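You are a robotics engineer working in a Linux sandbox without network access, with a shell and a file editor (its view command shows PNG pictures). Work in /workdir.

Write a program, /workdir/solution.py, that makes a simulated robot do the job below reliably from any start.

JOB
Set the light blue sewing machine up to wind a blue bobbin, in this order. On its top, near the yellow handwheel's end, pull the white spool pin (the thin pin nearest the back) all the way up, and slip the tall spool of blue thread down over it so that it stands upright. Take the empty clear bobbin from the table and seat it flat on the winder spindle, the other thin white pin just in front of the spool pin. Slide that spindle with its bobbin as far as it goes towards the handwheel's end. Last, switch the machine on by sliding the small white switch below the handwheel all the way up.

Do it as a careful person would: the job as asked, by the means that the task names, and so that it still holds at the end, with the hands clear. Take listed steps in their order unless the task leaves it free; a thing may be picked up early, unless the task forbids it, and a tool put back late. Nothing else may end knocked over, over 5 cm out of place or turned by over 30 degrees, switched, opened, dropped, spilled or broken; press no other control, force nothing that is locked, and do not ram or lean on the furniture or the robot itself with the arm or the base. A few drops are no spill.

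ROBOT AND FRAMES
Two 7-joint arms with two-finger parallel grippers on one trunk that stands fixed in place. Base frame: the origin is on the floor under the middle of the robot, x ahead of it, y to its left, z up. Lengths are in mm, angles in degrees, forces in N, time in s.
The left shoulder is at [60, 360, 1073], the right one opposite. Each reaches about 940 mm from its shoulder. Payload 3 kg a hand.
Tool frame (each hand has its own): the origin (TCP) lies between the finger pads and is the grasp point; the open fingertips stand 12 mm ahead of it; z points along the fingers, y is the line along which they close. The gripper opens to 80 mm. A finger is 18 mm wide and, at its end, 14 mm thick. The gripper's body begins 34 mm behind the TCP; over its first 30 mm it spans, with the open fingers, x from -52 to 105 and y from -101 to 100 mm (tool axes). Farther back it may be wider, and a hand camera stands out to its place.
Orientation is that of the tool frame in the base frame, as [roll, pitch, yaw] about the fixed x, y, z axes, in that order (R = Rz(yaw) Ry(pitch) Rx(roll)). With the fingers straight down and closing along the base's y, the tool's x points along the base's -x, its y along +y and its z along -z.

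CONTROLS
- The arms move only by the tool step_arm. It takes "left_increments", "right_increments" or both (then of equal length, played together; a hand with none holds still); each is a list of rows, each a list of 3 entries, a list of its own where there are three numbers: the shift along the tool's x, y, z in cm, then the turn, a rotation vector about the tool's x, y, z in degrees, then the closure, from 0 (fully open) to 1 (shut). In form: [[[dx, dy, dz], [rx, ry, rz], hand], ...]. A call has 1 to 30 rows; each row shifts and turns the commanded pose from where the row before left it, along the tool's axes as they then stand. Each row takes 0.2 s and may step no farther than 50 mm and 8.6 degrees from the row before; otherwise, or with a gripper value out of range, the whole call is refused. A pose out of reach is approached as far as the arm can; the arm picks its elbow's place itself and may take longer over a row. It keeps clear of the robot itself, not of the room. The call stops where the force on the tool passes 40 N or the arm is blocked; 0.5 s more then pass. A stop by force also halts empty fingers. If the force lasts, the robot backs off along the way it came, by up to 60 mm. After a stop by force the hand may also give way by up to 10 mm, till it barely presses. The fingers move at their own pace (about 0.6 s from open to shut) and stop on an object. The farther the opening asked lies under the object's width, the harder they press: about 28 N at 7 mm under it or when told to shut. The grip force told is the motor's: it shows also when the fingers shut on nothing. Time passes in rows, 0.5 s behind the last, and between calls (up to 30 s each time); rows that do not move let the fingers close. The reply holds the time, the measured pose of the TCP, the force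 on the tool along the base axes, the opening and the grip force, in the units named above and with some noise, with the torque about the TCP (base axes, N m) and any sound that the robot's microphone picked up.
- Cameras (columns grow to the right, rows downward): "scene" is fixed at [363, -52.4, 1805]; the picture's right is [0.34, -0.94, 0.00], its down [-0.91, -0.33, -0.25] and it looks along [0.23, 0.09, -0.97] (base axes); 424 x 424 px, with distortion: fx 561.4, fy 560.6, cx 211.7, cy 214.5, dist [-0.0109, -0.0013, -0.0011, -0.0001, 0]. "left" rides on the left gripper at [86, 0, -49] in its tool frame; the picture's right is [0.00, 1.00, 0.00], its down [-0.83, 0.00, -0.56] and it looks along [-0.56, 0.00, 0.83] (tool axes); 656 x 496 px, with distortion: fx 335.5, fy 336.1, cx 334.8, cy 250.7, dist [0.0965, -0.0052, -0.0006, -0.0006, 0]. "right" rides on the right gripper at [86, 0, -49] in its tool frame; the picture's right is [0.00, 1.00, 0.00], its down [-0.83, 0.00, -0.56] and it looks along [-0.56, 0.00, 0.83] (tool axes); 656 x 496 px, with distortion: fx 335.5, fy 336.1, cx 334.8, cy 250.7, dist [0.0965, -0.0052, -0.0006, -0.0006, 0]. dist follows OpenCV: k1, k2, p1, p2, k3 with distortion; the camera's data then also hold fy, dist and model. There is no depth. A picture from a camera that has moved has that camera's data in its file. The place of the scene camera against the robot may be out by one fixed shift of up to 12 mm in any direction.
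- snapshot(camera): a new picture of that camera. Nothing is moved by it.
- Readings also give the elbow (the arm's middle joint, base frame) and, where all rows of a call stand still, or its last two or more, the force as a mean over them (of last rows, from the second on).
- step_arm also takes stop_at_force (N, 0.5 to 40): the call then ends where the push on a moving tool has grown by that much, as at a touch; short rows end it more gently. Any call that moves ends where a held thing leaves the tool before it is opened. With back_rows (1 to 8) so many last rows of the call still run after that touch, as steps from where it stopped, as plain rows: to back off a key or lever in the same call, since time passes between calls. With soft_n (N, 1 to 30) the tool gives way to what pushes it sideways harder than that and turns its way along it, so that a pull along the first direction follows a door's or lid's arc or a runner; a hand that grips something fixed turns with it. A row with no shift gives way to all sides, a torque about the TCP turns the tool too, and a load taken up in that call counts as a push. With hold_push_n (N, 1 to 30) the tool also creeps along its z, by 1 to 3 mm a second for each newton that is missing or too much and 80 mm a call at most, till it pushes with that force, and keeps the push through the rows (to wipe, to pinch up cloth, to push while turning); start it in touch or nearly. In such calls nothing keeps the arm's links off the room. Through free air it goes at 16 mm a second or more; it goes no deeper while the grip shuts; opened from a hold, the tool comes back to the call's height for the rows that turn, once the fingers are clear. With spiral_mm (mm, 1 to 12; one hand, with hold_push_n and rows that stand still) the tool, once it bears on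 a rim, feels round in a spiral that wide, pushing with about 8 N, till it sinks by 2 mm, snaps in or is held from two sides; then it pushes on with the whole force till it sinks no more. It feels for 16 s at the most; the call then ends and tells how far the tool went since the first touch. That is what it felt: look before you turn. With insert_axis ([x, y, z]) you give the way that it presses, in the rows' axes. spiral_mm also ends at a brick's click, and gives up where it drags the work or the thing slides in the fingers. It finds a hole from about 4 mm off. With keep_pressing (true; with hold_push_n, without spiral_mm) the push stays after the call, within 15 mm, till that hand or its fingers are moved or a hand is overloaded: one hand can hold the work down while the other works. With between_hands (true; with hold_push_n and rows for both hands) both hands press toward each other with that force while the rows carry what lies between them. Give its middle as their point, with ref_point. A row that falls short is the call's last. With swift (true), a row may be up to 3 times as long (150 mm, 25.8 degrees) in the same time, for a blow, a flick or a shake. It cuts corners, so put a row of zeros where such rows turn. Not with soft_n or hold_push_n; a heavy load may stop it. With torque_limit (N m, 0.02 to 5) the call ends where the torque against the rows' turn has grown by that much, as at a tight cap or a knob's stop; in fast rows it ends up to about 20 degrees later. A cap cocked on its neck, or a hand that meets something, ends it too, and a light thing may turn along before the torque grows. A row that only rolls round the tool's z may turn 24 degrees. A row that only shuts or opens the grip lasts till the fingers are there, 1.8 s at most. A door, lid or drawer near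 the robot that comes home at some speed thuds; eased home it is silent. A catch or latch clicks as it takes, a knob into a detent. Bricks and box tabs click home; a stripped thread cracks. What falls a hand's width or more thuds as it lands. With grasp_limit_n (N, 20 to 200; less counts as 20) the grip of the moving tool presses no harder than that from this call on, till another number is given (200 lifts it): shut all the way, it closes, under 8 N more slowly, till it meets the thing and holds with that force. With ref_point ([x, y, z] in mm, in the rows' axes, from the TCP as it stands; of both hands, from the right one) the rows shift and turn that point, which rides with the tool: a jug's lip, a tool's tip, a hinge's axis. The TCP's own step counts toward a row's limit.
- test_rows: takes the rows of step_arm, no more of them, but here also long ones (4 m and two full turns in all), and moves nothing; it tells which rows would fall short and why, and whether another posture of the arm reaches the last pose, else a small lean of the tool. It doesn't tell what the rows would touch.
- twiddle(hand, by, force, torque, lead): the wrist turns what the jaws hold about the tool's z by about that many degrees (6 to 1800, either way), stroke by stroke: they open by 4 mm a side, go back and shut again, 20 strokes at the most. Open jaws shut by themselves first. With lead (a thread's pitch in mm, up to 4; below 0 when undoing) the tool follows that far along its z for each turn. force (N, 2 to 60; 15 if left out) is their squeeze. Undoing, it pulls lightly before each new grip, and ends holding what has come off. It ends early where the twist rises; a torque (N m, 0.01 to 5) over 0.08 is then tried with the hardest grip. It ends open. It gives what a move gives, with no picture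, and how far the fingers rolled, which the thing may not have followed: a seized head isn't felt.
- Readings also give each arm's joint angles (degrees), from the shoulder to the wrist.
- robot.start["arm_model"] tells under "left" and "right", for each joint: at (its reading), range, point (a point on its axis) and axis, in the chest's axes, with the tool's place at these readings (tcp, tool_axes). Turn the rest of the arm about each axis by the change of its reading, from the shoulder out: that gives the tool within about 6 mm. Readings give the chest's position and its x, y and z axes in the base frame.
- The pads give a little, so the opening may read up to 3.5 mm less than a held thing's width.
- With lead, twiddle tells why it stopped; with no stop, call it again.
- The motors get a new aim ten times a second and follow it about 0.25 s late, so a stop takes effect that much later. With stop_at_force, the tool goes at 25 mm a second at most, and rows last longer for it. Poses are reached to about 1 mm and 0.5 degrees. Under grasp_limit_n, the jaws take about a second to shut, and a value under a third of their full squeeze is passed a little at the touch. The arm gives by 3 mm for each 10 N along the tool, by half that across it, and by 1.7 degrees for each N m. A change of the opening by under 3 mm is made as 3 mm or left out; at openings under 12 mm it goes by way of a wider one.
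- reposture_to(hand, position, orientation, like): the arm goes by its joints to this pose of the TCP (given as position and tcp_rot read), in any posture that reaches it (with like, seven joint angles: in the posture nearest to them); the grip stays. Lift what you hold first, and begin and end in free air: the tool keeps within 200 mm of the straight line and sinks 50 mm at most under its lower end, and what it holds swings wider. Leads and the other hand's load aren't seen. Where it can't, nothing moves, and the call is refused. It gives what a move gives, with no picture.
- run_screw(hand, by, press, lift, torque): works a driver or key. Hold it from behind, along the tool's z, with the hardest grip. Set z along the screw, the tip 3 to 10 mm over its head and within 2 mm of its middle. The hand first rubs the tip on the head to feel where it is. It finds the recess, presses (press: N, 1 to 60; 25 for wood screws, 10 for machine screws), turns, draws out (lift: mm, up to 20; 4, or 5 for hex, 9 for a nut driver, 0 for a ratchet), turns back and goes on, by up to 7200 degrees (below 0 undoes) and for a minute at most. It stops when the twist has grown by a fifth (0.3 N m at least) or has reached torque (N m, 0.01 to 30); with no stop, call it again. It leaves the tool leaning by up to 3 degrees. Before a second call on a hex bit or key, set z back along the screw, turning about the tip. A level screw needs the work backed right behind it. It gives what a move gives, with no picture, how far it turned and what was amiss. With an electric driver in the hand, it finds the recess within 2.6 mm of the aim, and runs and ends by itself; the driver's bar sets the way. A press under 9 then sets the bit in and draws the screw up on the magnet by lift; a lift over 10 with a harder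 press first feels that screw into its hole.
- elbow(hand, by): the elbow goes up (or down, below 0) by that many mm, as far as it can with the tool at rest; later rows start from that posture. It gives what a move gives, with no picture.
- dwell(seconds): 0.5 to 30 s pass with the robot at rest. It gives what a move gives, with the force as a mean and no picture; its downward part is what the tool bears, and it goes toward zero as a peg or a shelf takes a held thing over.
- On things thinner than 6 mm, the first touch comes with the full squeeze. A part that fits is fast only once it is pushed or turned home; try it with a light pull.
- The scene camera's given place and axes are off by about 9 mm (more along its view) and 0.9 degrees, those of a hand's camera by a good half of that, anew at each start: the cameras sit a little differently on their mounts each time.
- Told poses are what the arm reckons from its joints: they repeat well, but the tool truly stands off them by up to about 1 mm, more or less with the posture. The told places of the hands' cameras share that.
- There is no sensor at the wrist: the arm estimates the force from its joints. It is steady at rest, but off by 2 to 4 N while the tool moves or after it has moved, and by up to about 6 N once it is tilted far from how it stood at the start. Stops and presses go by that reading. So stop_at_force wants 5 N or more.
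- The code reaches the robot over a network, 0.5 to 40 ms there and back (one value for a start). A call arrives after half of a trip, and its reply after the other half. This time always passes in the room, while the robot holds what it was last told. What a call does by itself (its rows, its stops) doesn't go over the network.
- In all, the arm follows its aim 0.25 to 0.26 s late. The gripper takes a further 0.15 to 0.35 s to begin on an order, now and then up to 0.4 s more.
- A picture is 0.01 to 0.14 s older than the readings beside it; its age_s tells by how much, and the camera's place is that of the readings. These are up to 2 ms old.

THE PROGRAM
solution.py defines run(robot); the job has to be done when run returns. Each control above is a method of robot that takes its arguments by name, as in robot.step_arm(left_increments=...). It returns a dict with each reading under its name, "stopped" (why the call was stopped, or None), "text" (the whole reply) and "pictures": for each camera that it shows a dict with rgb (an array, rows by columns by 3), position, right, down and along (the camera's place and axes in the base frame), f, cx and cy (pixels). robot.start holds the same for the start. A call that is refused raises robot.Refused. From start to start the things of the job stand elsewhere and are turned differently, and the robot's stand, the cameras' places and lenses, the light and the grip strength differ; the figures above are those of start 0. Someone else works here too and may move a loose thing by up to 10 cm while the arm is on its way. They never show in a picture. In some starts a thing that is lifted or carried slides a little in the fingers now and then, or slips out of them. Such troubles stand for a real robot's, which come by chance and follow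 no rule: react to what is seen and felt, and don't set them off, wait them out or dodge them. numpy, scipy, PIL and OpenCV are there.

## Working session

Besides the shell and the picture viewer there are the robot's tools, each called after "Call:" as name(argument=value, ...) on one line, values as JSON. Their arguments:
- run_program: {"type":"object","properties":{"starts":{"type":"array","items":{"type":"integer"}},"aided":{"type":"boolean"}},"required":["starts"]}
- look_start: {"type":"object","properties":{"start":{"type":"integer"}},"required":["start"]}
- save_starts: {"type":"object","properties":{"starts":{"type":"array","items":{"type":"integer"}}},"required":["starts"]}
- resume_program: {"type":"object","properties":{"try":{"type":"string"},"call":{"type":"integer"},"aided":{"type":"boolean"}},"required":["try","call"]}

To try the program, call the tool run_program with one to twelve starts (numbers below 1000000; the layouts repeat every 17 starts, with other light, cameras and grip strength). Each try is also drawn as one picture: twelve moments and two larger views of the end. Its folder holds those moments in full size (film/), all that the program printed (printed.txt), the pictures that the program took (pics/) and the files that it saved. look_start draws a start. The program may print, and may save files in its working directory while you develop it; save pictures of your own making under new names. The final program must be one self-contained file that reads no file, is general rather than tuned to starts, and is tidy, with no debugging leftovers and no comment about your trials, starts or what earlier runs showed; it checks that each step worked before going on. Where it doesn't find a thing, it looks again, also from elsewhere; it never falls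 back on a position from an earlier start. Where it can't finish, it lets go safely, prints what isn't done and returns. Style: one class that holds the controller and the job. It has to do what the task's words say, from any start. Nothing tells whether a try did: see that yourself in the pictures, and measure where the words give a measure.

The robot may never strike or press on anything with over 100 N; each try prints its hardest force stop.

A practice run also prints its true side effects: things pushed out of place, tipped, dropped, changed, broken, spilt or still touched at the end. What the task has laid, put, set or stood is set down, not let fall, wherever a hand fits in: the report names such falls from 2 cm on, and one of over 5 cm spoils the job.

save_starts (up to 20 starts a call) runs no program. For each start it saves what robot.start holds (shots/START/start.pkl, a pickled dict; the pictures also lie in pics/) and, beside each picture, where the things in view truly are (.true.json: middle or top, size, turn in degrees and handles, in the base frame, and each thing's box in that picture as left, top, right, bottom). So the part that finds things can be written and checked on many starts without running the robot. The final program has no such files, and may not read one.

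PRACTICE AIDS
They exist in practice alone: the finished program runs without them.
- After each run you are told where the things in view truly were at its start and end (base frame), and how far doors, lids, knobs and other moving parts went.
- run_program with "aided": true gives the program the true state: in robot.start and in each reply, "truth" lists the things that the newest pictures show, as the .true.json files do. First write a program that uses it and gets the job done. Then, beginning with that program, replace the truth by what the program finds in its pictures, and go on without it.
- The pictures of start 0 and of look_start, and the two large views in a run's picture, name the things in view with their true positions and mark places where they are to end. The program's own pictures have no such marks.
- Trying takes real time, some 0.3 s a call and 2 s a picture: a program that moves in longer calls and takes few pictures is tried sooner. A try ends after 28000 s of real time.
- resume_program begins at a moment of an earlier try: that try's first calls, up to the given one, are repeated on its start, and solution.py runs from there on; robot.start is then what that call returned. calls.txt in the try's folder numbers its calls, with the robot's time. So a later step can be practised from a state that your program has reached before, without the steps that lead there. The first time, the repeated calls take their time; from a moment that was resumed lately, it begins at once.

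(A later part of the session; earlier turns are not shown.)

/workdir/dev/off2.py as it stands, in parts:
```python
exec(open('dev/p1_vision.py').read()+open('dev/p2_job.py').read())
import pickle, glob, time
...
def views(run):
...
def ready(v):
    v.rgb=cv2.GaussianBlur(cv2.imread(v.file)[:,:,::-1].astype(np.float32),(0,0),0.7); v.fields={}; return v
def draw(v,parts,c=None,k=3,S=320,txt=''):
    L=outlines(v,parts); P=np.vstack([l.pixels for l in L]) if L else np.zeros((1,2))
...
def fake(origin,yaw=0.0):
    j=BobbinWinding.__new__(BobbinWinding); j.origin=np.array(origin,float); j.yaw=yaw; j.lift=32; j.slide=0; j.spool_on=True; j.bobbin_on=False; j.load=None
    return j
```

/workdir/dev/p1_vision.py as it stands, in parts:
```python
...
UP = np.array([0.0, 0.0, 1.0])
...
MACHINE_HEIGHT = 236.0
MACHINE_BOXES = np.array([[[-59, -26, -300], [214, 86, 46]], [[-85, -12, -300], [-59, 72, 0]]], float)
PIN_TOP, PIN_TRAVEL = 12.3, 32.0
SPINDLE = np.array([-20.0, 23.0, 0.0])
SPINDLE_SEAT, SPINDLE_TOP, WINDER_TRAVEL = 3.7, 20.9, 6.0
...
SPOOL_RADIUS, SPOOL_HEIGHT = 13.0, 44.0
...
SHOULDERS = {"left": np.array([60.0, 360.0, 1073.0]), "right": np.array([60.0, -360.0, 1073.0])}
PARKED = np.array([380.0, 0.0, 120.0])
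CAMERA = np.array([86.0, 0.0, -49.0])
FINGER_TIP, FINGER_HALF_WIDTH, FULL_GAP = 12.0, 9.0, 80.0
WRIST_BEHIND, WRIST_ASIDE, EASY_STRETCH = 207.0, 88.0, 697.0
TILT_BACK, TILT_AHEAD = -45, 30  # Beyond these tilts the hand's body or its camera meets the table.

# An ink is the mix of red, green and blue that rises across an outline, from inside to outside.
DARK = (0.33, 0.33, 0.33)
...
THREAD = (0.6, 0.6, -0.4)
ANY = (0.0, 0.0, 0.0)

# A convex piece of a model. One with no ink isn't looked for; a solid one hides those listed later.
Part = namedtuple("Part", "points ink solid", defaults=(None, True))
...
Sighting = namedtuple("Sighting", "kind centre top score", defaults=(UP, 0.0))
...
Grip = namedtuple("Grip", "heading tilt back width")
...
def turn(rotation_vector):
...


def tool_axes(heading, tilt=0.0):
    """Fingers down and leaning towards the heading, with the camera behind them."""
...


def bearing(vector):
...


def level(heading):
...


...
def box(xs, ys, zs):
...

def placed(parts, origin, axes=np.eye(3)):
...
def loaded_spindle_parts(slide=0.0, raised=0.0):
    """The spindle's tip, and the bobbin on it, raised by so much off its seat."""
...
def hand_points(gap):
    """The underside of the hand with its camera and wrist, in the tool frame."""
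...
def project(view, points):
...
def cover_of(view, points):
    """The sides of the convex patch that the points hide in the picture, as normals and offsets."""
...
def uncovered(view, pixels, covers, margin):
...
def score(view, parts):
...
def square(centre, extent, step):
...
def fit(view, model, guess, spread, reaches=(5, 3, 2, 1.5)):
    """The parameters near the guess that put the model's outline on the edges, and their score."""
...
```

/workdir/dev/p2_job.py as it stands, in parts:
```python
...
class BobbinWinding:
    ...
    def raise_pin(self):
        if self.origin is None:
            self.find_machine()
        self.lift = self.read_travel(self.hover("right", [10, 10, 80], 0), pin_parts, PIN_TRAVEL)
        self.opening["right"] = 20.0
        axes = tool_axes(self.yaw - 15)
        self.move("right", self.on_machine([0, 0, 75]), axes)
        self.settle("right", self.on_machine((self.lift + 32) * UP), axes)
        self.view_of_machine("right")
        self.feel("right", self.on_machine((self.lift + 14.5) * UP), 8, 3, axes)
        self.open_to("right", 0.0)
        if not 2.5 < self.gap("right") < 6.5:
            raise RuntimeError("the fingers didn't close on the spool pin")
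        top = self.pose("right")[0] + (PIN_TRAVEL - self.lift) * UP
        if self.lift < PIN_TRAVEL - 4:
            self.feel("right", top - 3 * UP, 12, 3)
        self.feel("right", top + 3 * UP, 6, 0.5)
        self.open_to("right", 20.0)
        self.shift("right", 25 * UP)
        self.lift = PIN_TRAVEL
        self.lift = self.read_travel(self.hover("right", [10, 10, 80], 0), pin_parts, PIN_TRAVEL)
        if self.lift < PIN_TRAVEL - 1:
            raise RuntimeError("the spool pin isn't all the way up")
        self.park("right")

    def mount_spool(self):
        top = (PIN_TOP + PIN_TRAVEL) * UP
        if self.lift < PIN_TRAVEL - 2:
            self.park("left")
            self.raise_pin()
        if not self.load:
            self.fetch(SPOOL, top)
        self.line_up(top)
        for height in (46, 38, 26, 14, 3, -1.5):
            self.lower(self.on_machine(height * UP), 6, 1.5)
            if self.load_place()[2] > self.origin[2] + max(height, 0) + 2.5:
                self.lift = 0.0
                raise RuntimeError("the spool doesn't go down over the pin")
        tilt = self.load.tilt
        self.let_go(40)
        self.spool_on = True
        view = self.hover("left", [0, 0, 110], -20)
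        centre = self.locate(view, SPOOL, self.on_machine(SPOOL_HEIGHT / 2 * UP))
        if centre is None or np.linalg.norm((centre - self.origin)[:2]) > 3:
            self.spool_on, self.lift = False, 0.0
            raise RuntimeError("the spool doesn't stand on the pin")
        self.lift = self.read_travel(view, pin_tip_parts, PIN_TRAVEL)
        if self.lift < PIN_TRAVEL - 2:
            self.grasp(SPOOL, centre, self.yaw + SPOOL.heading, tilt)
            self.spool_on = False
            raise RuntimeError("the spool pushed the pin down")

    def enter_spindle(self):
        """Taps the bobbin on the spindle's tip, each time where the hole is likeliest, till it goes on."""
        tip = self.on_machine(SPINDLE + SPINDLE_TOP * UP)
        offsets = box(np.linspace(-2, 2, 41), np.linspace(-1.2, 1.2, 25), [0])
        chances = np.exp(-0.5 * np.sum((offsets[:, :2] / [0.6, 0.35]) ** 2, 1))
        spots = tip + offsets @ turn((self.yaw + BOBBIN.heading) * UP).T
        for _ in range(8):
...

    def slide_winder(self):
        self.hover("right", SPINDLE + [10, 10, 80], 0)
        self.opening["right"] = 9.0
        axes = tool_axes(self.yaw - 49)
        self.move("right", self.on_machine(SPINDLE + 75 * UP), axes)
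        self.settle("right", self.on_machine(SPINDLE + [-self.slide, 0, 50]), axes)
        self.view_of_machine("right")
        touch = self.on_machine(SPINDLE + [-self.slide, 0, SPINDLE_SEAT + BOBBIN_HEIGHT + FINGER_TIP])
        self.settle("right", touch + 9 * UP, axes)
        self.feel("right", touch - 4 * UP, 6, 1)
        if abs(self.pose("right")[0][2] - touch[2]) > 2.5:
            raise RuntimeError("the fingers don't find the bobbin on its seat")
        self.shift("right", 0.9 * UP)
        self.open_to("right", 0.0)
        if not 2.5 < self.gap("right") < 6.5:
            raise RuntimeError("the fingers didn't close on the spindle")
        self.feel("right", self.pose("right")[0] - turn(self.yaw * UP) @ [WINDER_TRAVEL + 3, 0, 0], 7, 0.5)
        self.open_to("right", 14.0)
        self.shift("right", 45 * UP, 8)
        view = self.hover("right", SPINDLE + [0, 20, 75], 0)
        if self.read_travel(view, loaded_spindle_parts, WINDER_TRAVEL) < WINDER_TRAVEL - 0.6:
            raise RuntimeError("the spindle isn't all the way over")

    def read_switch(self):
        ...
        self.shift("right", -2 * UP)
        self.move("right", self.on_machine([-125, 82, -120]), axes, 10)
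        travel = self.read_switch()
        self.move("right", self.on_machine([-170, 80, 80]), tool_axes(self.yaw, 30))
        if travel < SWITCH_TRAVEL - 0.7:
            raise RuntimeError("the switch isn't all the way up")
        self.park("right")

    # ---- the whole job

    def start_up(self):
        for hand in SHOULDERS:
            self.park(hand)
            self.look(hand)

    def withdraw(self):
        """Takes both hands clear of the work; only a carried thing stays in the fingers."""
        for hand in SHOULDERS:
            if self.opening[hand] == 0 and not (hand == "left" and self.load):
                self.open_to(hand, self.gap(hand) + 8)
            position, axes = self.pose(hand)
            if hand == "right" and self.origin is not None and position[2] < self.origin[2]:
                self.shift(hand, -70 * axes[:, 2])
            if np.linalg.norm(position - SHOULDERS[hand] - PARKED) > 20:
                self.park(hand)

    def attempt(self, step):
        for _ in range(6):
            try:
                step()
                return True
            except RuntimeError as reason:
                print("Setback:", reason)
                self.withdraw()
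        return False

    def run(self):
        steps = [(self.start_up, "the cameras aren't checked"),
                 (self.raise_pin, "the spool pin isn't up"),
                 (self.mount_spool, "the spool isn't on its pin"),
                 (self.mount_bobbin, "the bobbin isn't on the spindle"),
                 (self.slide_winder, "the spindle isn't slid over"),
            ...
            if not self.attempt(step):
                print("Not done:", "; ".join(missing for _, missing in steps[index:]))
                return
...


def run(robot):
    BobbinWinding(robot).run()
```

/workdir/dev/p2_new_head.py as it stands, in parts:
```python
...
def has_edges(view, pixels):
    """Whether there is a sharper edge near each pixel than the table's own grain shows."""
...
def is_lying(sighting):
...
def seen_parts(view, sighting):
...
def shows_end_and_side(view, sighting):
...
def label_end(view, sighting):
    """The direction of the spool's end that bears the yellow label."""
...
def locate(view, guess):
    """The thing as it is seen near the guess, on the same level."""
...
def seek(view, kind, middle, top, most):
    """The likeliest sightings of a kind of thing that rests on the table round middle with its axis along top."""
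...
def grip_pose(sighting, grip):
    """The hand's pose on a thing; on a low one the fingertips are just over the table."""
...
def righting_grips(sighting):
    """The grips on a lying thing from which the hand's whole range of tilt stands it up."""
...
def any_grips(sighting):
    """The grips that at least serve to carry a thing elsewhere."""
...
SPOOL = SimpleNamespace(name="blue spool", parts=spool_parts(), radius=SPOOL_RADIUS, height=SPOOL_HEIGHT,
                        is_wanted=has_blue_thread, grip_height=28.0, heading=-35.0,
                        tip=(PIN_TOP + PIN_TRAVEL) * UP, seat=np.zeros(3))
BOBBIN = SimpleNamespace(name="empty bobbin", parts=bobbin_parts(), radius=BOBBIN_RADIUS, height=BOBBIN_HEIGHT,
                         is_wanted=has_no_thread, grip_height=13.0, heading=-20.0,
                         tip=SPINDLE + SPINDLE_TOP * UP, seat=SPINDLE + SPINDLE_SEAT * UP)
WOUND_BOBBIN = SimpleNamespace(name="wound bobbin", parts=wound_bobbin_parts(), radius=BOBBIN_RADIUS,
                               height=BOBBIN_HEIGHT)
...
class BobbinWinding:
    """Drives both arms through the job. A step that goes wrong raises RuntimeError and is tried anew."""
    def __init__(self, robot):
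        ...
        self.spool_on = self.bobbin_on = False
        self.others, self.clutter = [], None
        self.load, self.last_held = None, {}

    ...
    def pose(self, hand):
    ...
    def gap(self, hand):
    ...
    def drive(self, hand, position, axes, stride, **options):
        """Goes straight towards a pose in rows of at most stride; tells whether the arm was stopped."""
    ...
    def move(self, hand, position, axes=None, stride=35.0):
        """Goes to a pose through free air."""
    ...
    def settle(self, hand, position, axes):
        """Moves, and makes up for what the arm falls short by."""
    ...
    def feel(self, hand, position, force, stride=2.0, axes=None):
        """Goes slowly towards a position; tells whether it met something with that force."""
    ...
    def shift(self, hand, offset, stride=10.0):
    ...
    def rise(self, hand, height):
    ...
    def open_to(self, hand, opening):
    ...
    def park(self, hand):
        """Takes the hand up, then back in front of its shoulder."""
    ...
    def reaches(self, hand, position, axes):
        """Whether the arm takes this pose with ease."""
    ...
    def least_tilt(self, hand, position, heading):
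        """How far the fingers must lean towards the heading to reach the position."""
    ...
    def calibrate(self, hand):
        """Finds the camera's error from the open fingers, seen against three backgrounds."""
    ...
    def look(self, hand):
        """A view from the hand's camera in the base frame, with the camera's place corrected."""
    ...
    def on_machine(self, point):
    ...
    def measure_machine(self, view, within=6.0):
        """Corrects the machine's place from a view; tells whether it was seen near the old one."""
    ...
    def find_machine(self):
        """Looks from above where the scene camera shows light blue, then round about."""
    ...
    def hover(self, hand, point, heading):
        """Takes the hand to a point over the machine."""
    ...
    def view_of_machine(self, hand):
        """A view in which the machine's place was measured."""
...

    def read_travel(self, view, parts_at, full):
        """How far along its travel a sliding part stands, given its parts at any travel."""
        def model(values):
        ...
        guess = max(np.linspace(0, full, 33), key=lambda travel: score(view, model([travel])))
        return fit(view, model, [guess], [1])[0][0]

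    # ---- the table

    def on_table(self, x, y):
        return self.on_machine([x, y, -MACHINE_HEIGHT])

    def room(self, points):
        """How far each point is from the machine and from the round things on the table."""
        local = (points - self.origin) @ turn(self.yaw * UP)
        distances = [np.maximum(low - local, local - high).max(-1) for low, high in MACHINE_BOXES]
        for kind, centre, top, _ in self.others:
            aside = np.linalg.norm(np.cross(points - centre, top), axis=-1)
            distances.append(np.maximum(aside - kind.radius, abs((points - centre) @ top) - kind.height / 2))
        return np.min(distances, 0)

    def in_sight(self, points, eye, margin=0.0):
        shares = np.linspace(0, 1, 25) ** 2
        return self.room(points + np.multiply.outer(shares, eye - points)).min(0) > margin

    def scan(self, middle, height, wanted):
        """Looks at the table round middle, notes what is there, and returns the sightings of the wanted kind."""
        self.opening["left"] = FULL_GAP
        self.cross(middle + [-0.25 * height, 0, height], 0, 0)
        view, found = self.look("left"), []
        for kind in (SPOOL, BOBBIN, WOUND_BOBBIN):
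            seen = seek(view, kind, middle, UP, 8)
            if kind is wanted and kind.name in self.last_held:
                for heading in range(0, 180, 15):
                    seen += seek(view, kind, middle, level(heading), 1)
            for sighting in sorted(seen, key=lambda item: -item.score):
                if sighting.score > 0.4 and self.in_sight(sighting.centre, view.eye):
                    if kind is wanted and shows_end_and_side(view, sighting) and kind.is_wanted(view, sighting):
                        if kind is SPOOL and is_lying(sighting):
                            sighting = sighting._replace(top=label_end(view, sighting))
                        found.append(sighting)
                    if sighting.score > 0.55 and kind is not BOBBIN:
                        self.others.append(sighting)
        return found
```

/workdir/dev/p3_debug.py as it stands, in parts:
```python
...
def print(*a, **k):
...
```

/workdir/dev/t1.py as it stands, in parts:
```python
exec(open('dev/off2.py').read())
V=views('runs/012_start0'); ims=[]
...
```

```bash
cd /workdir; python3 - <<'EOF'
old=open('dev/p2_old.py').read()
def cut(a,b): return old[old.index(a):old.index(b)]
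p=open('dev/p2_new_head.py').read()
p=p[:p.index('    # ---- the table')]
p=p.replace("self.others, self.clutter = [], None","self.others, self.clutter = [], cKDTree(np.empty((0, 2)))")
p=p.replace('''        """How far along its travel a sliding part stands, given its parts at any travel."""''','''        """How far along its travel a sliding part stands, given its parts at any travel, and the score."""''')
p=p.replace('''        return fit(view, model, [guess], [1])[0][0]''','''        values, value = fit(view, model, [guess], [1])
        return values[0], value''')
p+='''    # ---- the table

    def on_table(self, x, y):
        return self.on_machine([x, y, -MACHINE_HEIGHT])

    def room(self, points, things):
        """How far each point is from the machine and from the things."""
        local = (points - self.origin) @ turn(self.yaw * UP)
        distances = [np.maximum(low - local, local - high).max(-1) for low, high in MACHINE_BOXES]
        for kind, centre, top, _ in things:
            along = (points - centre) @ top
            aside = np.sqrt(abs(((points - centre) ** 2).sum(-1) - along ** 2))
            distances.append(np.maximum(aside - kind.radius, abs(along) - kind.height / 2))
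        return np.min(distances, 0)

    def in_sight(self, points, eye, things, margin=0.0):
        rays = points + np.multiply.outer(np.linspace(0, 1, 25) ** 2, eye - points)
        return self.room(rays, things).min(0) > margin

    def hindrance(self, position, axes, opening):
        """0 for a pose of the left hand with ample room round it, infinite for one that it can't take."""
        if not self.reaches("left", position, axes):
            return np.inf
        points = position + hand_points(opening) @ axes.T
        room = self.room(points, self.others).min()
        low = points[points[:, 2] < self.on_table(0, 0)[2] + 35, :2]
        weights = np.where(np.linalg.norm(low - position[:2], axis=1) > opening / 2 + 20, 5, 0.5)
        crowding = weights @ (self.clutter.query(low)[0] < 10)
        return 10 * max(0, 6 - room) + max(0, 20 - room) + crowding if room > 1 else np.inf

    def cross(self, position, heading, tilt):
        """Takes the left hand up, across and down to a pose; over the machine, if anything is in the way."""
        start, axes = self.pose("left")
        angles = np.linspace((bearing(-axes[:, 0]), np.degrees(np.arcsin(-axes[2, 0]))), (heading, tilt), 9)
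        path, high = np.linspace(start, position, 9), self.origin[2] + 110
        path[:, 2] = max(min(start[2], high), position[2])
        room = [self.room(point + hand_points(self.opening["left"]) @ tool_axes(*pair).T, self.others).min()
                for point, pair in zip(path, angles)]
        if min(room) < min(20, room[0], room[-1]) - 1:
            path[:, 2] = max(high, position[2])
        self.rise("left", path[0, 2])
        for k in (4, 8) if np.ptp(angles[:, 0]) > 120 else (8,):
            if self.drive("left", path[k], tool_axes(*angles[k]), 35.0):
                raise RuntimeError(f"the left arm was stopped: {self.state['stopped']}")
        if np.linalg.norm(self.pose("left")[0] - position) > 3:
            self.move("left", position, tool_axes(heading, tilt))

    def scan(self, middle, height, wanted=None):
        """Looks at the table round middle, notes what is there, and returns the sightings of the wanted kind."""
        self.opening["left"] = FULL_GAP
        self.cross(middle + [-0.25 * height, 0, height], 0, 0)
        return self.read_table(self.look("left"), middle, wanted)

    def read_table(self, view, middle, wanted):
        things, found = [], []
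        for kind in (SPOOL, BOBBIN, WOUND_BOBBIN):
            seen = seek(view, kind, middle, UP, 8)
            if kind is wanted and kind.name in self.last_held:
                for heading in range(0, 180, 15):
                    seen += seek(view, kind, middle, level(heading), 2)
            for sighting in sorted(seen, key=lambda item: -item.score):
                if sighting.score > 0.4 and self.in_sight(sighting.centre, view.eye, things):
                    if kind is wanted and shows_end_and_side(view, sighting) and kind.is_wanted(view, sighting):
                        turned = kind is SPOOL and is_lying(sighting)
                        found.append(sighting._replace(top=label_end(view, sighting)) if turned else sighting)
                    if sighting.score > CLEAR_SCORE:
                        things.append(sighting)
        spots = square(middle, 240, 6)
        spots = spots[uncovered(view, project(view, spots), view.covers, 8)]
        spots = spots[has_edges(view, project(view, spots))]
        spots = spots[self.in_sight(spots, view.eye, things, 7)]
        self.others += things
        self.clutter = cKDTree(np.vstack([self.clutter.data, spots[:, :2]]))
        return found

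    def sightings(self, kind):
        """Searches ever more of the table; yields clear sightings of the kind at once, doubtful ones last."""
        if not self.clutter.n:
            self.scan(self.on_table(-130, 290), 310)
        usual = self.on_table(20, 290)
        last = np.append(self.last_held.get(kind.name, usual)[:2], usual[2])
        spots = [last] + [self.on_table(x, y) for x, y in product((-300, -130, 40, 200), (130, 330, 530))]
        spots.sort(key=lambda spot: np.linalg.norm(spot - last))
        self.others, doubtful = [], []
        for middle, height in [(usual, 190)] + [(spot, 310) for spot in spots]:
            if self.reaches("left", middle + [-0.25 * height, 0, height], tool_axes(0)):
                for sighting in self.scan(middle, height, kind):
                    if sighting.score > CLEAR_SCORE:
                        yield sighting
                    else:
                        doubtful.append(sighting)
        yield from sorted(doubtful, key=lambda item: -item.score)[:5]

    # ---- picking up and putting down

    def choose_grip(self, sighting, good_grips):
        """The grip with most room round the hand, a good one if that has room enough; None if there is none."""
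        straight = bearing(sighting.centre - SHOULDERS["left"])

        def cost(grip):
            position, axes = grip_pose(sighting, grip)
            blind = not self.in_sight(sighting.centre, position + 35 * UP + axes @ CAMERA, self.others, 3)
            return (self.hindrance(position, axes, grip.width + GRIP_PLAY) + 40 * (grip not in good_grips)
                    + 10 * blind + 3 * grip.back + abs(grip.tilt) / 3 + abs(grip.heading - straight) / 20)

        grip = min(good_grips + any_grips(sighting), key=cost)
        return grip if cost(grip) < np.inf else None

    def grasp(self, sighting, grip):
        """Comes down on a thing, watching that it is there, and lifts it; tells whether it was there."""
        kind = sighting.kind
        self.opening["left"] = grip.width + GRIP_PLAY
        self.cross(grip_pose(sighting, grip)[0] + 80 * UP, grip.heading, grip.tilt)
        for least_score, height in ((0.5, 35), (0.35, 8)):
            view = self.look("left")
            sighting = locate(view, sighting)
            if sighting.score < least_score or (shows_end_and_side(view, sighting)
                                                and not kind.is_wanted(view, sighting)):
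                return False
            position, axes = grip_pose(sighting, grip)
            if self.feel("left", position + height * UP, 8, 4, axes):
                break
        else:
            if kind is SPOOL and not is_lying(sighting):
                self.feel("left", position, 8, 2, axes)
            else:
                self.feel("left", position - 5 * UP, 6, 1.5, axes)
                self.shift("left", 0.8 * UP)
        if self.pose("left")[0][2] > position[2] + 5:
            raise RuntimeError(f"the hand met something on its way to the {kind.name}")
        self.open_to("left", 0.0)
        if not -4 < self.gap("left") - grip.width < 2:
            raise RuntimeError(f"the fingers didn't close on the {kind.name}")
        position, axes = self.pose("left")
        self.load = SimpleNamespace(kind=kind, grip=grip, centre=(sighting.centre - position) @ axes,
                                    top=sighting.top @ axes)
        self.shift("left", 30 * UP)
        return True

    def put_down(self, tilt):
        """Sets the held thing down where the table has most room, with the hand at this tilt."""
        load, kind = self.load, self.load.kind
        opening, upright = load.grip.width + GRIP_PLAY, tool_axes(0, tilt)[2] @ load.top
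        depth = (kind.height / 2 * abs(upright) + kind.radius * np.sqrt(abs(1 - upright ** 2))
                 - tool_axes(0, tilt)[2] @ load.centre)

        def cost(place):
            spot, heading = place
            axes = tool_axes(heading, tilt)
            total = (self.hindrance(spot + depth * UP, axes, opening) + np.linalg.norm(spot - start) / 30
                     + max(0, 50 - self.room(spot, self.others)) + 2 * max(0, 35 - self.clutter.query(spot[:2])[0]))
            rest = Sighting(kind, spot + kind.radius * UP, axes @ load.top)
            if is_lying(rest) and total < np.inf:
                total += min(self.hindrance(*grip_pose(rest, grip), 2 * kind.radius + GRIP_PLAY)
                             for grip in righting_grips(rest))
            return total

        start = self.pose("left")[0]
        spot, heading = min(product(square(self.on_table(-10, 320), 100, 20), range(-160, 61, 20)), key=cost)
        self.shift("left", 50 * UP, 25)
        self.cross(spot + (depth + 75) * UP, heading, tilt)
        self.feel("left", spot + (depth + 6) * UP, 8, 5)
        self.feel("left", spot + (depth - 6) * UP, 6, 1.5)
        self.let_go()

    def let_go(self):
        self.load = None
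        self.open_to("left", self.gap("left") + 10)
        self.shift("left", 55 * UP, 8)

    def fetch(self, kind):
        """Finds the thing and lifts it, held so that the hand can bring it upright over its post.

        One that lies on its side or in a tight place is first set down anew.
        """
        over_post = self.on_machine(kind.tip) + (kind.grip_height + 20) * UP
        least = self.least_tilt("left", over_post, self.yaw + kind.heading)
        mounting = [Grip(heading, least + more, 0, 2 * kind.radius)
                    for heading, more in product(range(-170, 71, 5), (0, 5, 10))]
        for _ in range(5):
            for sighting in self.sightings(kind):
                self.others = [other for other in self.others if np.linalg.norm(other.centre - sighting.centre) > 15]
                good_grips = righting_grips(sighting) if is_lying(sighting) else mounting
                grip = self.choose_grip(sighting, good_grips)
                if grip and self.grasp(sighting, grip):
                    break
            else:
                raise RuntimeError(f"the {kind.name} wasn't found within reach")
            if grip not in good_grips:
                self.put_down(grip.tilt)
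            elif is_lying(sighting):
                self.put_down(TILT_BACK + TILT_AHEAD - grip.tilt)
            else:
                self.measure_load(self.look("left"))
                return
        raise RuntimeError(f"the {kind.name} can't be taken upright")

    # ---- bringing a thing onto its post

    def load_foot(self):
        """The middle of the held thing's lower end, in the tool frame."""
        return self.load.centre - self.load.top * self.load.kind.height / 2

    def load_place(self):
        position, axes = self.pose("left")
        return position + axes @ self.load_foot()

    def measure_load(self, view):
        """Corrects how the held thing lies in the hand, where it may have slid down."""
        (position, axes), load, covers = self.pose("left"), self.load, view.covers
        held = Sighting(load.kind, position + axes @ load.centre, axes @ load.top)
        parts = placed(seen_parts(view, held), -held.centre)

        def model(values):
            return placed(parts, held.centre + values[:3], turn(values[3:]))

        view.covers = covers if load.kind is SPOOL else []
        guesses = np.outer(np.arange(-3, 0.65 * load.kind.height), [0, 0, -1, 0, 0, 0])
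        values, value = fit(view, model, max(guesses, key=lambda guess: score(view, model(guess))),
                            [2, 2, 2, 2, 2, 0.1], (8, 5, 3, 2, 1.5))
        if value < 0.4:
            raise RuntimeError(f"the {load.kind.name} isn't seen in the hand")
        view.covers = covers + [cover_of(view, np.vstack([part.points for part in model(values)]))]
        load.centre, load.top = load.centre + values[:3] @ axes, turn(values[3:]) @ held.top @ axes

    def upright_pose(self, foot):
        """The pose of the hand that holds its load upright with the lower end at foot."""
        axes = tool_axes(self.yaw + self.load.kind.heading, self.load.grip.tilt)
        axes = turn(np.degrees(np.cross(axes @ self.load.top, UP))) @ axes
        return foot - axes @ self.load_foot(), axes

    def lower(self, foot, force, stride):
        position, axes = self.upright_pose(foot)
        self.feel("left", position, force, stride, axes)

    def line_up(self):
        """Brings the load's hole over the tip of its post, both seen in the same pictures."""
        kind = self.load.kind
        position, _ = self.upright_pose(self.on_machine(kind.tip) + 35 * UP)
        self.cross(position, self.yaw + kind.heading, self.load.grip.tilt)
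        for _ in range(5):
            view = self.look("left")
            self.measure_load(view)
            if not self.measure_machine(view):
                raise RuntimeError("the machine's top isn't seen where it was")
            aim = self.on_machine(kind.tip) + 5 * UP
            miss = self.load_place() - aim
            if np.linalg.norm(miss[:2]) < 1.5 and miss[2] < 1.5:
                break
            self.lower(aim, 8, 4)

    def enter_spindle(self):
        """Taps the bobbin on the spindle's tip, each time where the hole is likeliest, till it goes on."""
        tip = self.on_machine(BOBBIN.tip)
        offsets = box(np.linspace(-2, 2, 41), np.linspace(-1.2, 1.2, 25), [0])
        chances = np.exp(-0.5 * np.sum((offsets[:, :2] / [0.6, 0.35]) ** 2, 1))
        spots = tip + offsets @ turn((self.yaw + BOBBIN.heading) * UP).T
        for _ in range(8):
            spot = spots[np.argmax(chances)]
            self.move("left", *self.upright_pose(spot + 2.5 * UP))
            self.lower(spot - 4 * UP, 8, 0.8)
            foot = self.load_place()
            if foot[2] < tip[2] - 2.5:
                return
            self.load.centre -= max(0, foot[2] - tip[2]) * UP @ self.pose("left")[1]
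            chances *= 1 - 0.85 * np.exp(-(np.linalg.norm((spots - foot)[:, :2], axis=1) / 0.5) ** 4)
        raise RuntimeError("the bobbin doesn't go onto the spindle")

    def seat_load(self, over, heights, force, stride):
        """Lowers the load along the upright through a point, and lets go once it is on its seat."""
        seat = self.on_machine(self.load.kind.seat)[2]
        for height in heights:
            self.lower(np.append(over[:2], seat + height), force, stride)
            if self.load_place()[2] > seat + max(height, 0) + 2.5:
                break
        self.measure_load(self.look("left"))
        if self.load_place()[2] > seat + 2:
            raise RuntimeError(f"the {self.load.kind.name} doesn't go down onto its seat")
        self.let_go()

    def check_pin(self):
        """Sees whether the spool is on its pin, and how far that is up."""
        self.hover("left", [0, 0, 110], -20)
        view, seat = self.look("left"), self.on_machine(SPOOL_HEIGHT / 2 * UP)
        spool = locate(view, Sighting(SPOOL, seat))
        self.spool_on = spool.score > 0.45 and np.linalg.norm(spool.centre - seat) < 3.5
        self.measure_machine(view)
        self.lift, _ = self.read_travel(view, pin_tip_parts if self.spool_on else pin_parts, PIN_TRAVEL)

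    def check_spindle(self):
        """Sees whether the bobbin is on the spindle."""
        self.hover("left", SPINDLE + [0, 15, 75], -10)
        view = self.look("left")
        _, value = self.read_travel(view, lambda raised: loaded_spindle_parts(self.slide, raised), SPINDLE_TOP - 5)
        self.bobbin_on = value > 0.45

    # ---- the steps of the job

    def read_lift(self):
        self.hover("right", [10, 10, 80], 0)
        self.lift, _ = self.read_travel(self.view_of_machine("right"), pin_parts, PIN_TRAVEL)

    def raise_pin(self):
        if self.origin is None:
            self.find_machine()
        self.read_lift()
'''+cut('        self.opening["right"] = 20.0\n        axes = tool_axes(self.yaw - 15)','    def mount_spool').replace('''        self.lift = self.read_travel(self.hover("right", [10, 10, 80], 0), pin_parts, PIN_TRAVEL)
''','''        self.read_lift()
''')+'''    def mount_spool(self):
        if SPOOL.name in self.last_held:
            self.check_pin()
        if not self.spool_on:
            if self.lift < PIN_TRAVEL - 1:
                self.park("left")
                self.raise_pin()
            self.fetch(SPOOL)
            self.line_up()
            self.seat_load(self.origin, (46, 38, 26, 14, 3, -2), 6, 1.5)
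            self.check_pin()
        if not self.spool_on:
            raise RuntimeError("the spool doesn't stand on the pin")
        if self.lift < PIN_TRAVEL - 2:
            heading = self.yaw + SPOOL.heading
            grip = Grip(heading, self.least_tilt("left", self.on_machine(60 * UP), heading), 0, 2 * SPOOL_RADIUS)
            self.grasp(Sighting(SPOOL, self.on_machine(SPOOL_HEIGHT / 2 * UP)), grip)
            raise RuntimeError("the spool pushed the pin down")

    def mount_bobbin(self):
        if BOBBIN.name in self.last_held:
            self.check_spindle()
        if not self.bobbin_on:
            self.fetch(BOBBIN)
            self.line_up()
            self.enter_spindle()
            self.seat_load(self.load_place(), (7, -2), 8, 1)
            self.check_spindle()
        if not self.bobbin_on:
            raise RuntimeError("the bobbin isn't on the spindle")
        self.park("left")

'''+cut('    def slide_winder','    # ---- the whole job').replace('''        self.hover("right", SPINDLE + [10, 10, 80], 0)
''','''        self.hover("right", SPINDLE + [10, 10, 80], 0)
        self.view_of_machine("right")
''').replace('''        self.settle("right", touch + 9 * UP, axes)
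''','''        self.feel("right", touch + 6 * UP, 8, 3, axes)
''').replace('''        view = self.hover("right", SPINDLE + [0, 20, 75], 0)
        if self.read_travel(view, loaded_spindle_parts, WINDER_TRAVEL) < WINDER_TRAVEL - 0.6:
''','''        self.hover("right", SPINDLE + [0, 20, 75], 0)
        travel, _ = self.read_travel(self.view_of_machine("right"), loaded_spindle_parts, WINDER_TRAVEL)
        if travel < WINDER_TRAVEL - 0.6:
''')+'''    # ---- the whole job

    def start_up(self):
        for hand in SHOULDERS:
            self.calibrate(hand)

    def withdraw(self):
        """Puts down what is carried, and takes both hands clear of the work."""
        if self.load:
            self.put_down(self.load.grip.tilt)
        for hand in SHOULDERS:
            if self.opening[hand] == 0:
                self.open_to(hand, self.gap(hand) + 8)
            position, axes = self.pose(hand)
            if hand == "right" and self.origin is not None and position[2] < self.origin[2]:
                self.shift(hand, -70 * axes[:, 2])
            if np.linalg.norm(position - SHOULDERS[hand] - PARKED) > 20:
                self.park(hand)

    def attempt(self, step):
        """Tries a step till it works, each time from a clear start; tells whether it did."""
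        for tries in range(6):
            try:
                if tries:
                    self.withdraw()
                step()
                return True
            except (RuntimeError, self.robot.Refused) as reason:
                print("Setback:", reason)
        return False

'''+cut('    def run(self)','\n\ndef run(robot)').replace('''                print("Not done:"''','''                self.attempt(self.withdraw)
                print("Not done:"''')+'''

def run(robot):
    BobbinWinding(robot).run()
'''
open('dev/p2_job.py','w').write(p)
p=open('dev/p1_vision.py').read()
p=p.replace('''meets the table.
''','''meets the table.
GRIP_PLAY = 12.0
''').replace('''ANY = (0.0, 0.0, 0.0)
''','''ANY = (0.0, 0.0, 0.0)
CLEAR_SCORE = 0.52
''')
open('dev/p1_vision.py','w').write(p)
p=open('dev/off2.py').read()
p=p.replace("v.fields={}; return v","v.fields={}\n    v.covers=[c if isinstance(c,tuple) else cover_of(v,c) for c in v.covers[:4]]; return v")
p=p.replace("j.load=None\n","j.load=None; j.others=[]; j.clutter=cKDTree(np.empty((0,2))); j.last_held={}\n")
open('dev/off2.py','w').write(p)
EOF
cat > dev/t2.py <<'EOF'
exec(open('dev/off2.py').read())
import json,sys
from multiprocessing import Pool
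cv2.setNumThreads(1)
def truth(k):
    T=[]
    for f in glob.glob(f'shots/{k%17}/pics/*.true.json'): T+=json.load(open(f))['things']
    g=lambda n:[np.array(t.get('centre',t.get('top')),float) for t in T if t['name']==n]
    return g('spool pin seat')[0]
def one(a):
    run,n=a; k=int(run.split('start')[1]); V=views(run); v=ready(V[n]); j=fake(truth(k)); out=[]
    P=np.array(v.state['left_position']); h=P[2]-750; middle=np.array([P[0]+0.25*h,P[1],750])
    t=time.time()
    for kind in (SPOOL,BOBBIN):
        j.last_held={kind.name:1}
        f=j.read_table(v,middle,kind)
        out.append(kind.name[0]+': '+' '.join('(%.0f,%.0f%s %.2f)'%(*s.centre[:2],' L%.0f'%bearing(s.top) if is_lying(s) else '',s.score) for s in f))
    return '%s %d h%.0f %.0fs %s clutter %d'%(run[-7:],n,h,time.time()-t,' | '.join(out),j.clutter.n/2)
if __name__=='__main__':
    jobs=[]
    for run in sorted(glob.glob('runs/011_*')):
        V=views(run)
        ns=[n for n,v in V.items() if 'left' in v.file and v.state['left_finger_gap']>78 and v.state['left_position'][2]<1040 and n>20]
        jobs+=[(run,n) for n in (ns[:7] if run[-2:] in('15',) else ns[:6] if run[-2:] in ('13','28') else ns[:2])]
    print(len(jobs))
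    with Pool(8) as p:
        for r in p.imap(one,jobs): print(r)
EOF
nproc; OMP_NUM_THREADS=1 OPENBLAS_NUM_THREADS=1 timeout 560 python3 dev/t2.py
```

```text
2
33
start10 34 h170 59s b: (633,100 0.83) | e: (768,130 0.64) (541,24 L61 0.63) clutter 575
start10 72 h170 59s b:  | e: (540,25 L64 0.68) (768,130 0.66) clutter 594
start12 34 h170 60s b: (651,145 0.85) | e: (755,199 0.63) (542,75 L59 0.61) clutter 584
start12 72 h170 61s b:  | e: (754,199 0.65) (674,243 L79 0.47) clutter 563
start13 34 h170 60s b: (628,70 0.81) | e: (538,-22 L67 0.67) (537,-33 L59 0.65) (774,86 0.61) (905,-61 L155 0.41) clutter 572
start13 72 h171 60s b:  | e: (538,-21 L67 0.66) (538,-33 L60 0.65) (773,86 0.60) (780,39 0.42) (672,144 L82 0.41) clutter 576
start13 90 h170 60s b:  | e: (535,-31 L60 0.68) (540,-23 L67 0.64) (905,-60 L155 0.41) (781,39 0.41) clutter 613
start13 93 h170 60s b:  | e: (724,-1 L-7 0.42) (724,-1 L169 0.42) (725,42 L26 0.41) clutter 842
start13 96 h171 62s b:  | e: (761,-17 L154 0.65) (763,287 L55 0.46) (978,224 L46 0.40) clutter 334
start13 99 h170 62s b:  | e: (576,91 0.52) (825,85 L137 0.42) (825,83 L158 0.41) (804,360 L24 0.41) clutter 827
start14 34 h168 61s b: (633,101 0.84) | e: (759,131 0.59) (894,-11 L144 0.43) (671,194 L82 0.42) clutter 575
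start15 34 h171 59s b: (655,116 0.79) | e: (539,17 L60 0.64) (730,131 L-177 0.61) clutter 634
start15 52 h170 60s b: (681,135 L41 0.73) | e: (539,17 L60 0.68) (730,131 L-177 0.62) clutter 622
start15 55 h170 60s b: (679,135 L41 0.78) | e: (733,131 0.57) (756,254 L15 0.49) (756,254 L19 0.47) (755,254 L11 0.47) (754,256 L176 0.45) (726,93 L9 0.43) clutter 769
start15 58 h170 60s b:  | e: (735,131 0.76) (762,33 L151 0.60) clutter 380
start15 61 h171 59s b:  | e: (735,131 0.62) (575,140 0.47) (759,333 L16 0.42) (576,141 0.40) (764,261 0.40) clutter 779
start15 64 h170 64s b:  | e: (723,120 L167 0.54) (579,142 0.44) (477,213 0.43) clutter 1072
start15 67 h280 61s b: (680,135 L41 0.79) | e: (730,129 L20 0.60) (515,-134 0.57) (502,-204 0.51) (510,-96 0.49) (491,-146 0.47) (543,-154 0.45) clutter 651
start26 32 h169 67s b: (634,100 0.83) | e: (538,28 L67 0.68) (764,130 0.61) clutter 582
start26 41 h170 67s b:  | e: (542,25 L67 0.61) (537,16 L60 0.60) (764,130 0.60) (897,-11 L-18 0.43) clutter 565
start28 32 h170 66s b: (675,148 0.84) | e: (811,205 0.66) clutter 575
start28 68 h171 65s b:  | e: (811,205 0.68) (831,138 0.41) (826,75 0.40) clutter 579
start28 87 h170 65s b:  | e: (826,76 0.40) clutter 561
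start28 90 h170 66s b:  | e: (641,-18 0.81) (573,47 L75 0.71) (776,97 L155 0.44) (806,304 L27 0.44) (806,303 L14 0.42) (777,142 L16 0.41) (510,35 0.41) (776,98 0.40) clutter 713
start28 97 h169 70s b:  | e: (592,76 L62 0.68) (814,387 0.40) (831,138 0.40) clutter 570
start28 100 h169 70s b:  | e: (641,-18 0.82) (571,48 L75 0.71) (809,314 L40 0.44) (775,98 L164 0.43) (664,182 L144 0.43) (809,315 L35 0.40) (806,303 L15 0.40) (789,134 0.40) clutter 726
_start5 32 h171 69s b: (671,109 0.86) | e: (798,128 0.64) (825,26 0.40) clutter 490
_start5 35 h169 68s b: (670,109 0.87) | e: (576,-6 L74 0.71) (797,128 0.49) (775,47 L161 0.46) (775,47 L167 0.44) (641,119 0.42) clutter 760
_start6 32 h170 69s b: (634,149 0.84) | e: (541,75 L63 0.67) (740,213 0.55) clutter 630
_start6 70 h171 69s b:  | e: (540,76 L66 0.67) (740,213 0.56) clutter 582
_start7 34 h170 70s b: (634,100 0.83) | e: (734,127 L3 0.58) clutter 531
_start8 33 h170 69s b: (636,150 0.83) | e: (537,79 L64 0.67) (535,68 L58 0.66) (765,199 0.62) (673,244 L80 0.44) clutter 604
_start8 71 h171 20s b:  | e: (535,69 L61 0.67) (765,199 0.64) (541,77 L65 0.64) (672,244 L77 0.42) clutter 597
```

```bash
cd /workdir && ls -la . dev runs 2>/dev/null | head -100 && cat dev/mk.sh && wc -l dev/*.py
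```

```text
.:
total 80
drwxr-xr-x  7 agent agent  4096 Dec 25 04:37 .
drwxr-xr-x 22 root  root   4096 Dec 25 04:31 ..
drwxr-xr-x  2 agent agent  4096 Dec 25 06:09 dev
drwxr-xr-x  2 agent agent  4096 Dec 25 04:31 pics
drwxr-xr-x 29 agent agent  4096 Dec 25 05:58 runs
drwxr-xr-x 19 agent agent  4096 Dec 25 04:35 shots
-rw-r--r--  1 agent agent 49721 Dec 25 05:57 solution.py
drwxr-xr-x  3 agent agent  4096 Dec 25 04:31 start0

dev:
total 7092
drwxr-xr-x 2 agent agent    4096 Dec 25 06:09 .
drwxr-xr-x 7 agent agent    4096 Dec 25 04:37 ..
-rw-r--r-- 1 agent agent 1255761 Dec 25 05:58 a.png
-rw-r--r-- 1 agent agent 1307409 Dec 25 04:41 b.png
-rw-r--r-- 1 agent agent    3026 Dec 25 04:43 base.py
-rw-r--r-- 1 agent agent     885 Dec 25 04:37 e1.py
-rw-r--r-- 1 agent agent    1069 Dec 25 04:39 e2.py
-rw-r--r-- 1 agent agent    1796 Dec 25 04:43 e3.py
-rw-r--r-- 1 agent agent    1755 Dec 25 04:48 e4.py
-rw-r--r-- 1 agent agent    1081 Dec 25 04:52 eyes.pkl
-rw-r--r-- 1 agent agent    1081 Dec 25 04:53 eyes2.pkl
-rw-r--r-- 1 agent agent    4316 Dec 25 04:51 geo.py
-rw-r--r-- 1 agent agent    5230 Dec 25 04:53 geo2.py
-rw-r--r-- 1 agent agent    3627 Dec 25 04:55 geo3.py
-rw-r--r-- 1 agent agent 2080054 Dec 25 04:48 m0.png
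-rw-r--r-- 1 agent agent 2335722 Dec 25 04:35 m1.png
-rwxr-xr-x 1 agent agent     260 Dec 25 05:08 mk.sh
-rw-r--r-- 1 agent agent     422 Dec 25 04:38 mont.py
-rw-r--r-- 1 agent agent     665 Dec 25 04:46 mont2.py
-rw-r--r-- 1 agent agent    2010 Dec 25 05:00 off.py
-rw-r--r-- 1 agent agent    1591 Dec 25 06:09 off2.py
-rw-r--r-- 1 agent agent   15735 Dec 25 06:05 p1_old.py
-rw-r--r-- 1 agent agent   16668 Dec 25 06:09 p1_vision.py
-rw-r--r-- 1 agent agent   41313 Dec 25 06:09 p2_job.py
-rw-r--r-- 1 agent agent   19870 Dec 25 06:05 p2_new_head.py
-rw-r--r-- 1 agent agent   29677 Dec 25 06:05 p2_old.py
-rw-r--r-- 1 agent agent    3869 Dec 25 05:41 p3_debug.py
-rw-r--r-- 1 agent agent    1203 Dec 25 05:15 show.py
-rwxr-xr-x 1 agent agent     443 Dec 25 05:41 sum.sh
-rw-r--r-- 1 agent agent     339 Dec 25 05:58 t1.py
-rw-r--r-- 1 agent agent    1364 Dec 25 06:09 t2.py
-rw-r--r-- 1 agent agent    2075 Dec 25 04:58 t_cal.py
-rw-r--r-- 1 agent agent    2116 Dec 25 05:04 t_col.py
-rw-r--r-- 1 agent agent    2727 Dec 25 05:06 t_dim.py
-rw-r--r-- 1 agent agent    1009 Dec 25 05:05 t_held.py
-rw-r--r-- 1 agent agent     910 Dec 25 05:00 t_mach.py
-rw-r--r-- 1 agent agent    1202 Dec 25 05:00 t_things.py
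-rw-r--r-- 1 agent agent    2810 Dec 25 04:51 vis.py
-rw-r--r-- 1 agent agent    1279 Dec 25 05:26 x1.py
-rw-r--r-- 1 agent agent     440 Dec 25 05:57 x2.py
-rw-r--r-- 1 agent agent     644 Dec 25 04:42 zoom.py

runs:
total 116
drwxr-xr-x 29 agent agent 4096 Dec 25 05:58 .
drwxr-xr-x  7 agent agent 4096 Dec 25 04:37 ..
drwxr-xr-x  4 agent agent 4096 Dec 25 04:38 002_start0
drwxr-xr-x  4 agent agent 4096 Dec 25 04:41 003_start0
drwxr-xr-x  4 agent agent 4096 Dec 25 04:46 004_start0
drwxr-xr-x  4 agent agent 4096 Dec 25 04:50 005_start1
drwxr-xr-x  4 agent agent 4096 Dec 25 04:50 005_start11
drwxr-xr-x  4 agent agent 4096 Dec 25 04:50 005_start9
drwxr-xr-x  4 agent agent 4096 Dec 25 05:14 006_start0
drwxr-xr-x  4 agent agent 4096 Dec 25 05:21 007_start0
drwxr-xr-x  4 agent agent 4096 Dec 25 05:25 008_start0
drwxr-xr-x  3 agent agent 4096 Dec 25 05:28 009_start0
drwxr-xr-x  4 agent agent 4096 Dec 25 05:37 010_start1
drwxr-xr-x  4 agent agent 4096 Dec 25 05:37 010_start2
drwxr-xr-x  4 agent agent 4096 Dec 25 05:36 010_start3
drwxr-xr-x  4 agent agent 4096 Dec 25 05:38 010_start4
drwxr-xr-x  4 agent agent 4096 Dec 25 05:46 011_start10
drwxr-xr-x  4 agent agent 4096 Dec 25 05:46 011_start12
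drwxr-xr-x  4 agent agent 4096 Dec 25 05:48 011_start13
drwxr-xr-x  4 agent agent 4096 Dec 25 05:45 011_start14
drwxr-xr-x  4 agent agent 4096 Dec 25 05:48 011_start15
drwxr-xr-x  4 agent agent 4096 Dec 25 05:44 011_start16
drwxr-xr-x  4 agent agent 4096 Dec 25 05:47 011_start26
drwxr-xr-x  4 agent agent 4096 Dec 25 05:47 011_start28
drwxr-xr-x  4 agent agent 4096 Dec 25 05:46 011_start5
drwxr-xr-x  4 agent agent 4096 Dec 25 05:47 011_start6
drwxr-xr-x  4 agent agent 4096 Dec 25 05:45 011_start7
drwxr-xr-x  4 agent agent 4096 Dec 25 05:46 011_start8
drwxr-xr-x  4 agent agent 4096 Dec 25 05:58 012_start0
#!/bin/bash
cd /workdir
if [ "$1" = final ]; then cat dev/p1_vision.py dev/p2_job.py > solution.py; else cat dev/p1_vision.py dev/p2_job.py dev/p3_debug.py $1 > solution.py; fi
python3 -c "import ast;ast.parse(open('solution.py').read())" && wc -l solution.py
    59 dev/base.py
    17 dev/e1.py
    20 dev/e2.py
    36 dev/e3.py
    34 dev/e4.py
    68 dev/geo.py
    79 dev/geo2.py
    41 dev/geo3.py
     8 dev/mont.py
    12 dev/mont2.py
    36 dev/off.py
    27 dev/off2.py
   351 dev/p1_old.py
   375 dev/p1_vision.py
   821 dev/p2_job.py
   388 dev/p2_new_head.py
   587 dev/p2_old.py
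    77 dev/p3_debug.py
    18 dev/show.py
     7 dev/t1.py
    27 dev/t2.py
    35 dev/t_cal.py
    35 dev/t_col.py
    41 dev/t_dim.py
    15 dev/t_held.py
    15 dev/t_mach.py
    20 dev/t_things.py
    47 dev/vis.py
    21 dev/x1.py
    10 dev/x2.py
    10 dev/zoom.py
  3337 total
```

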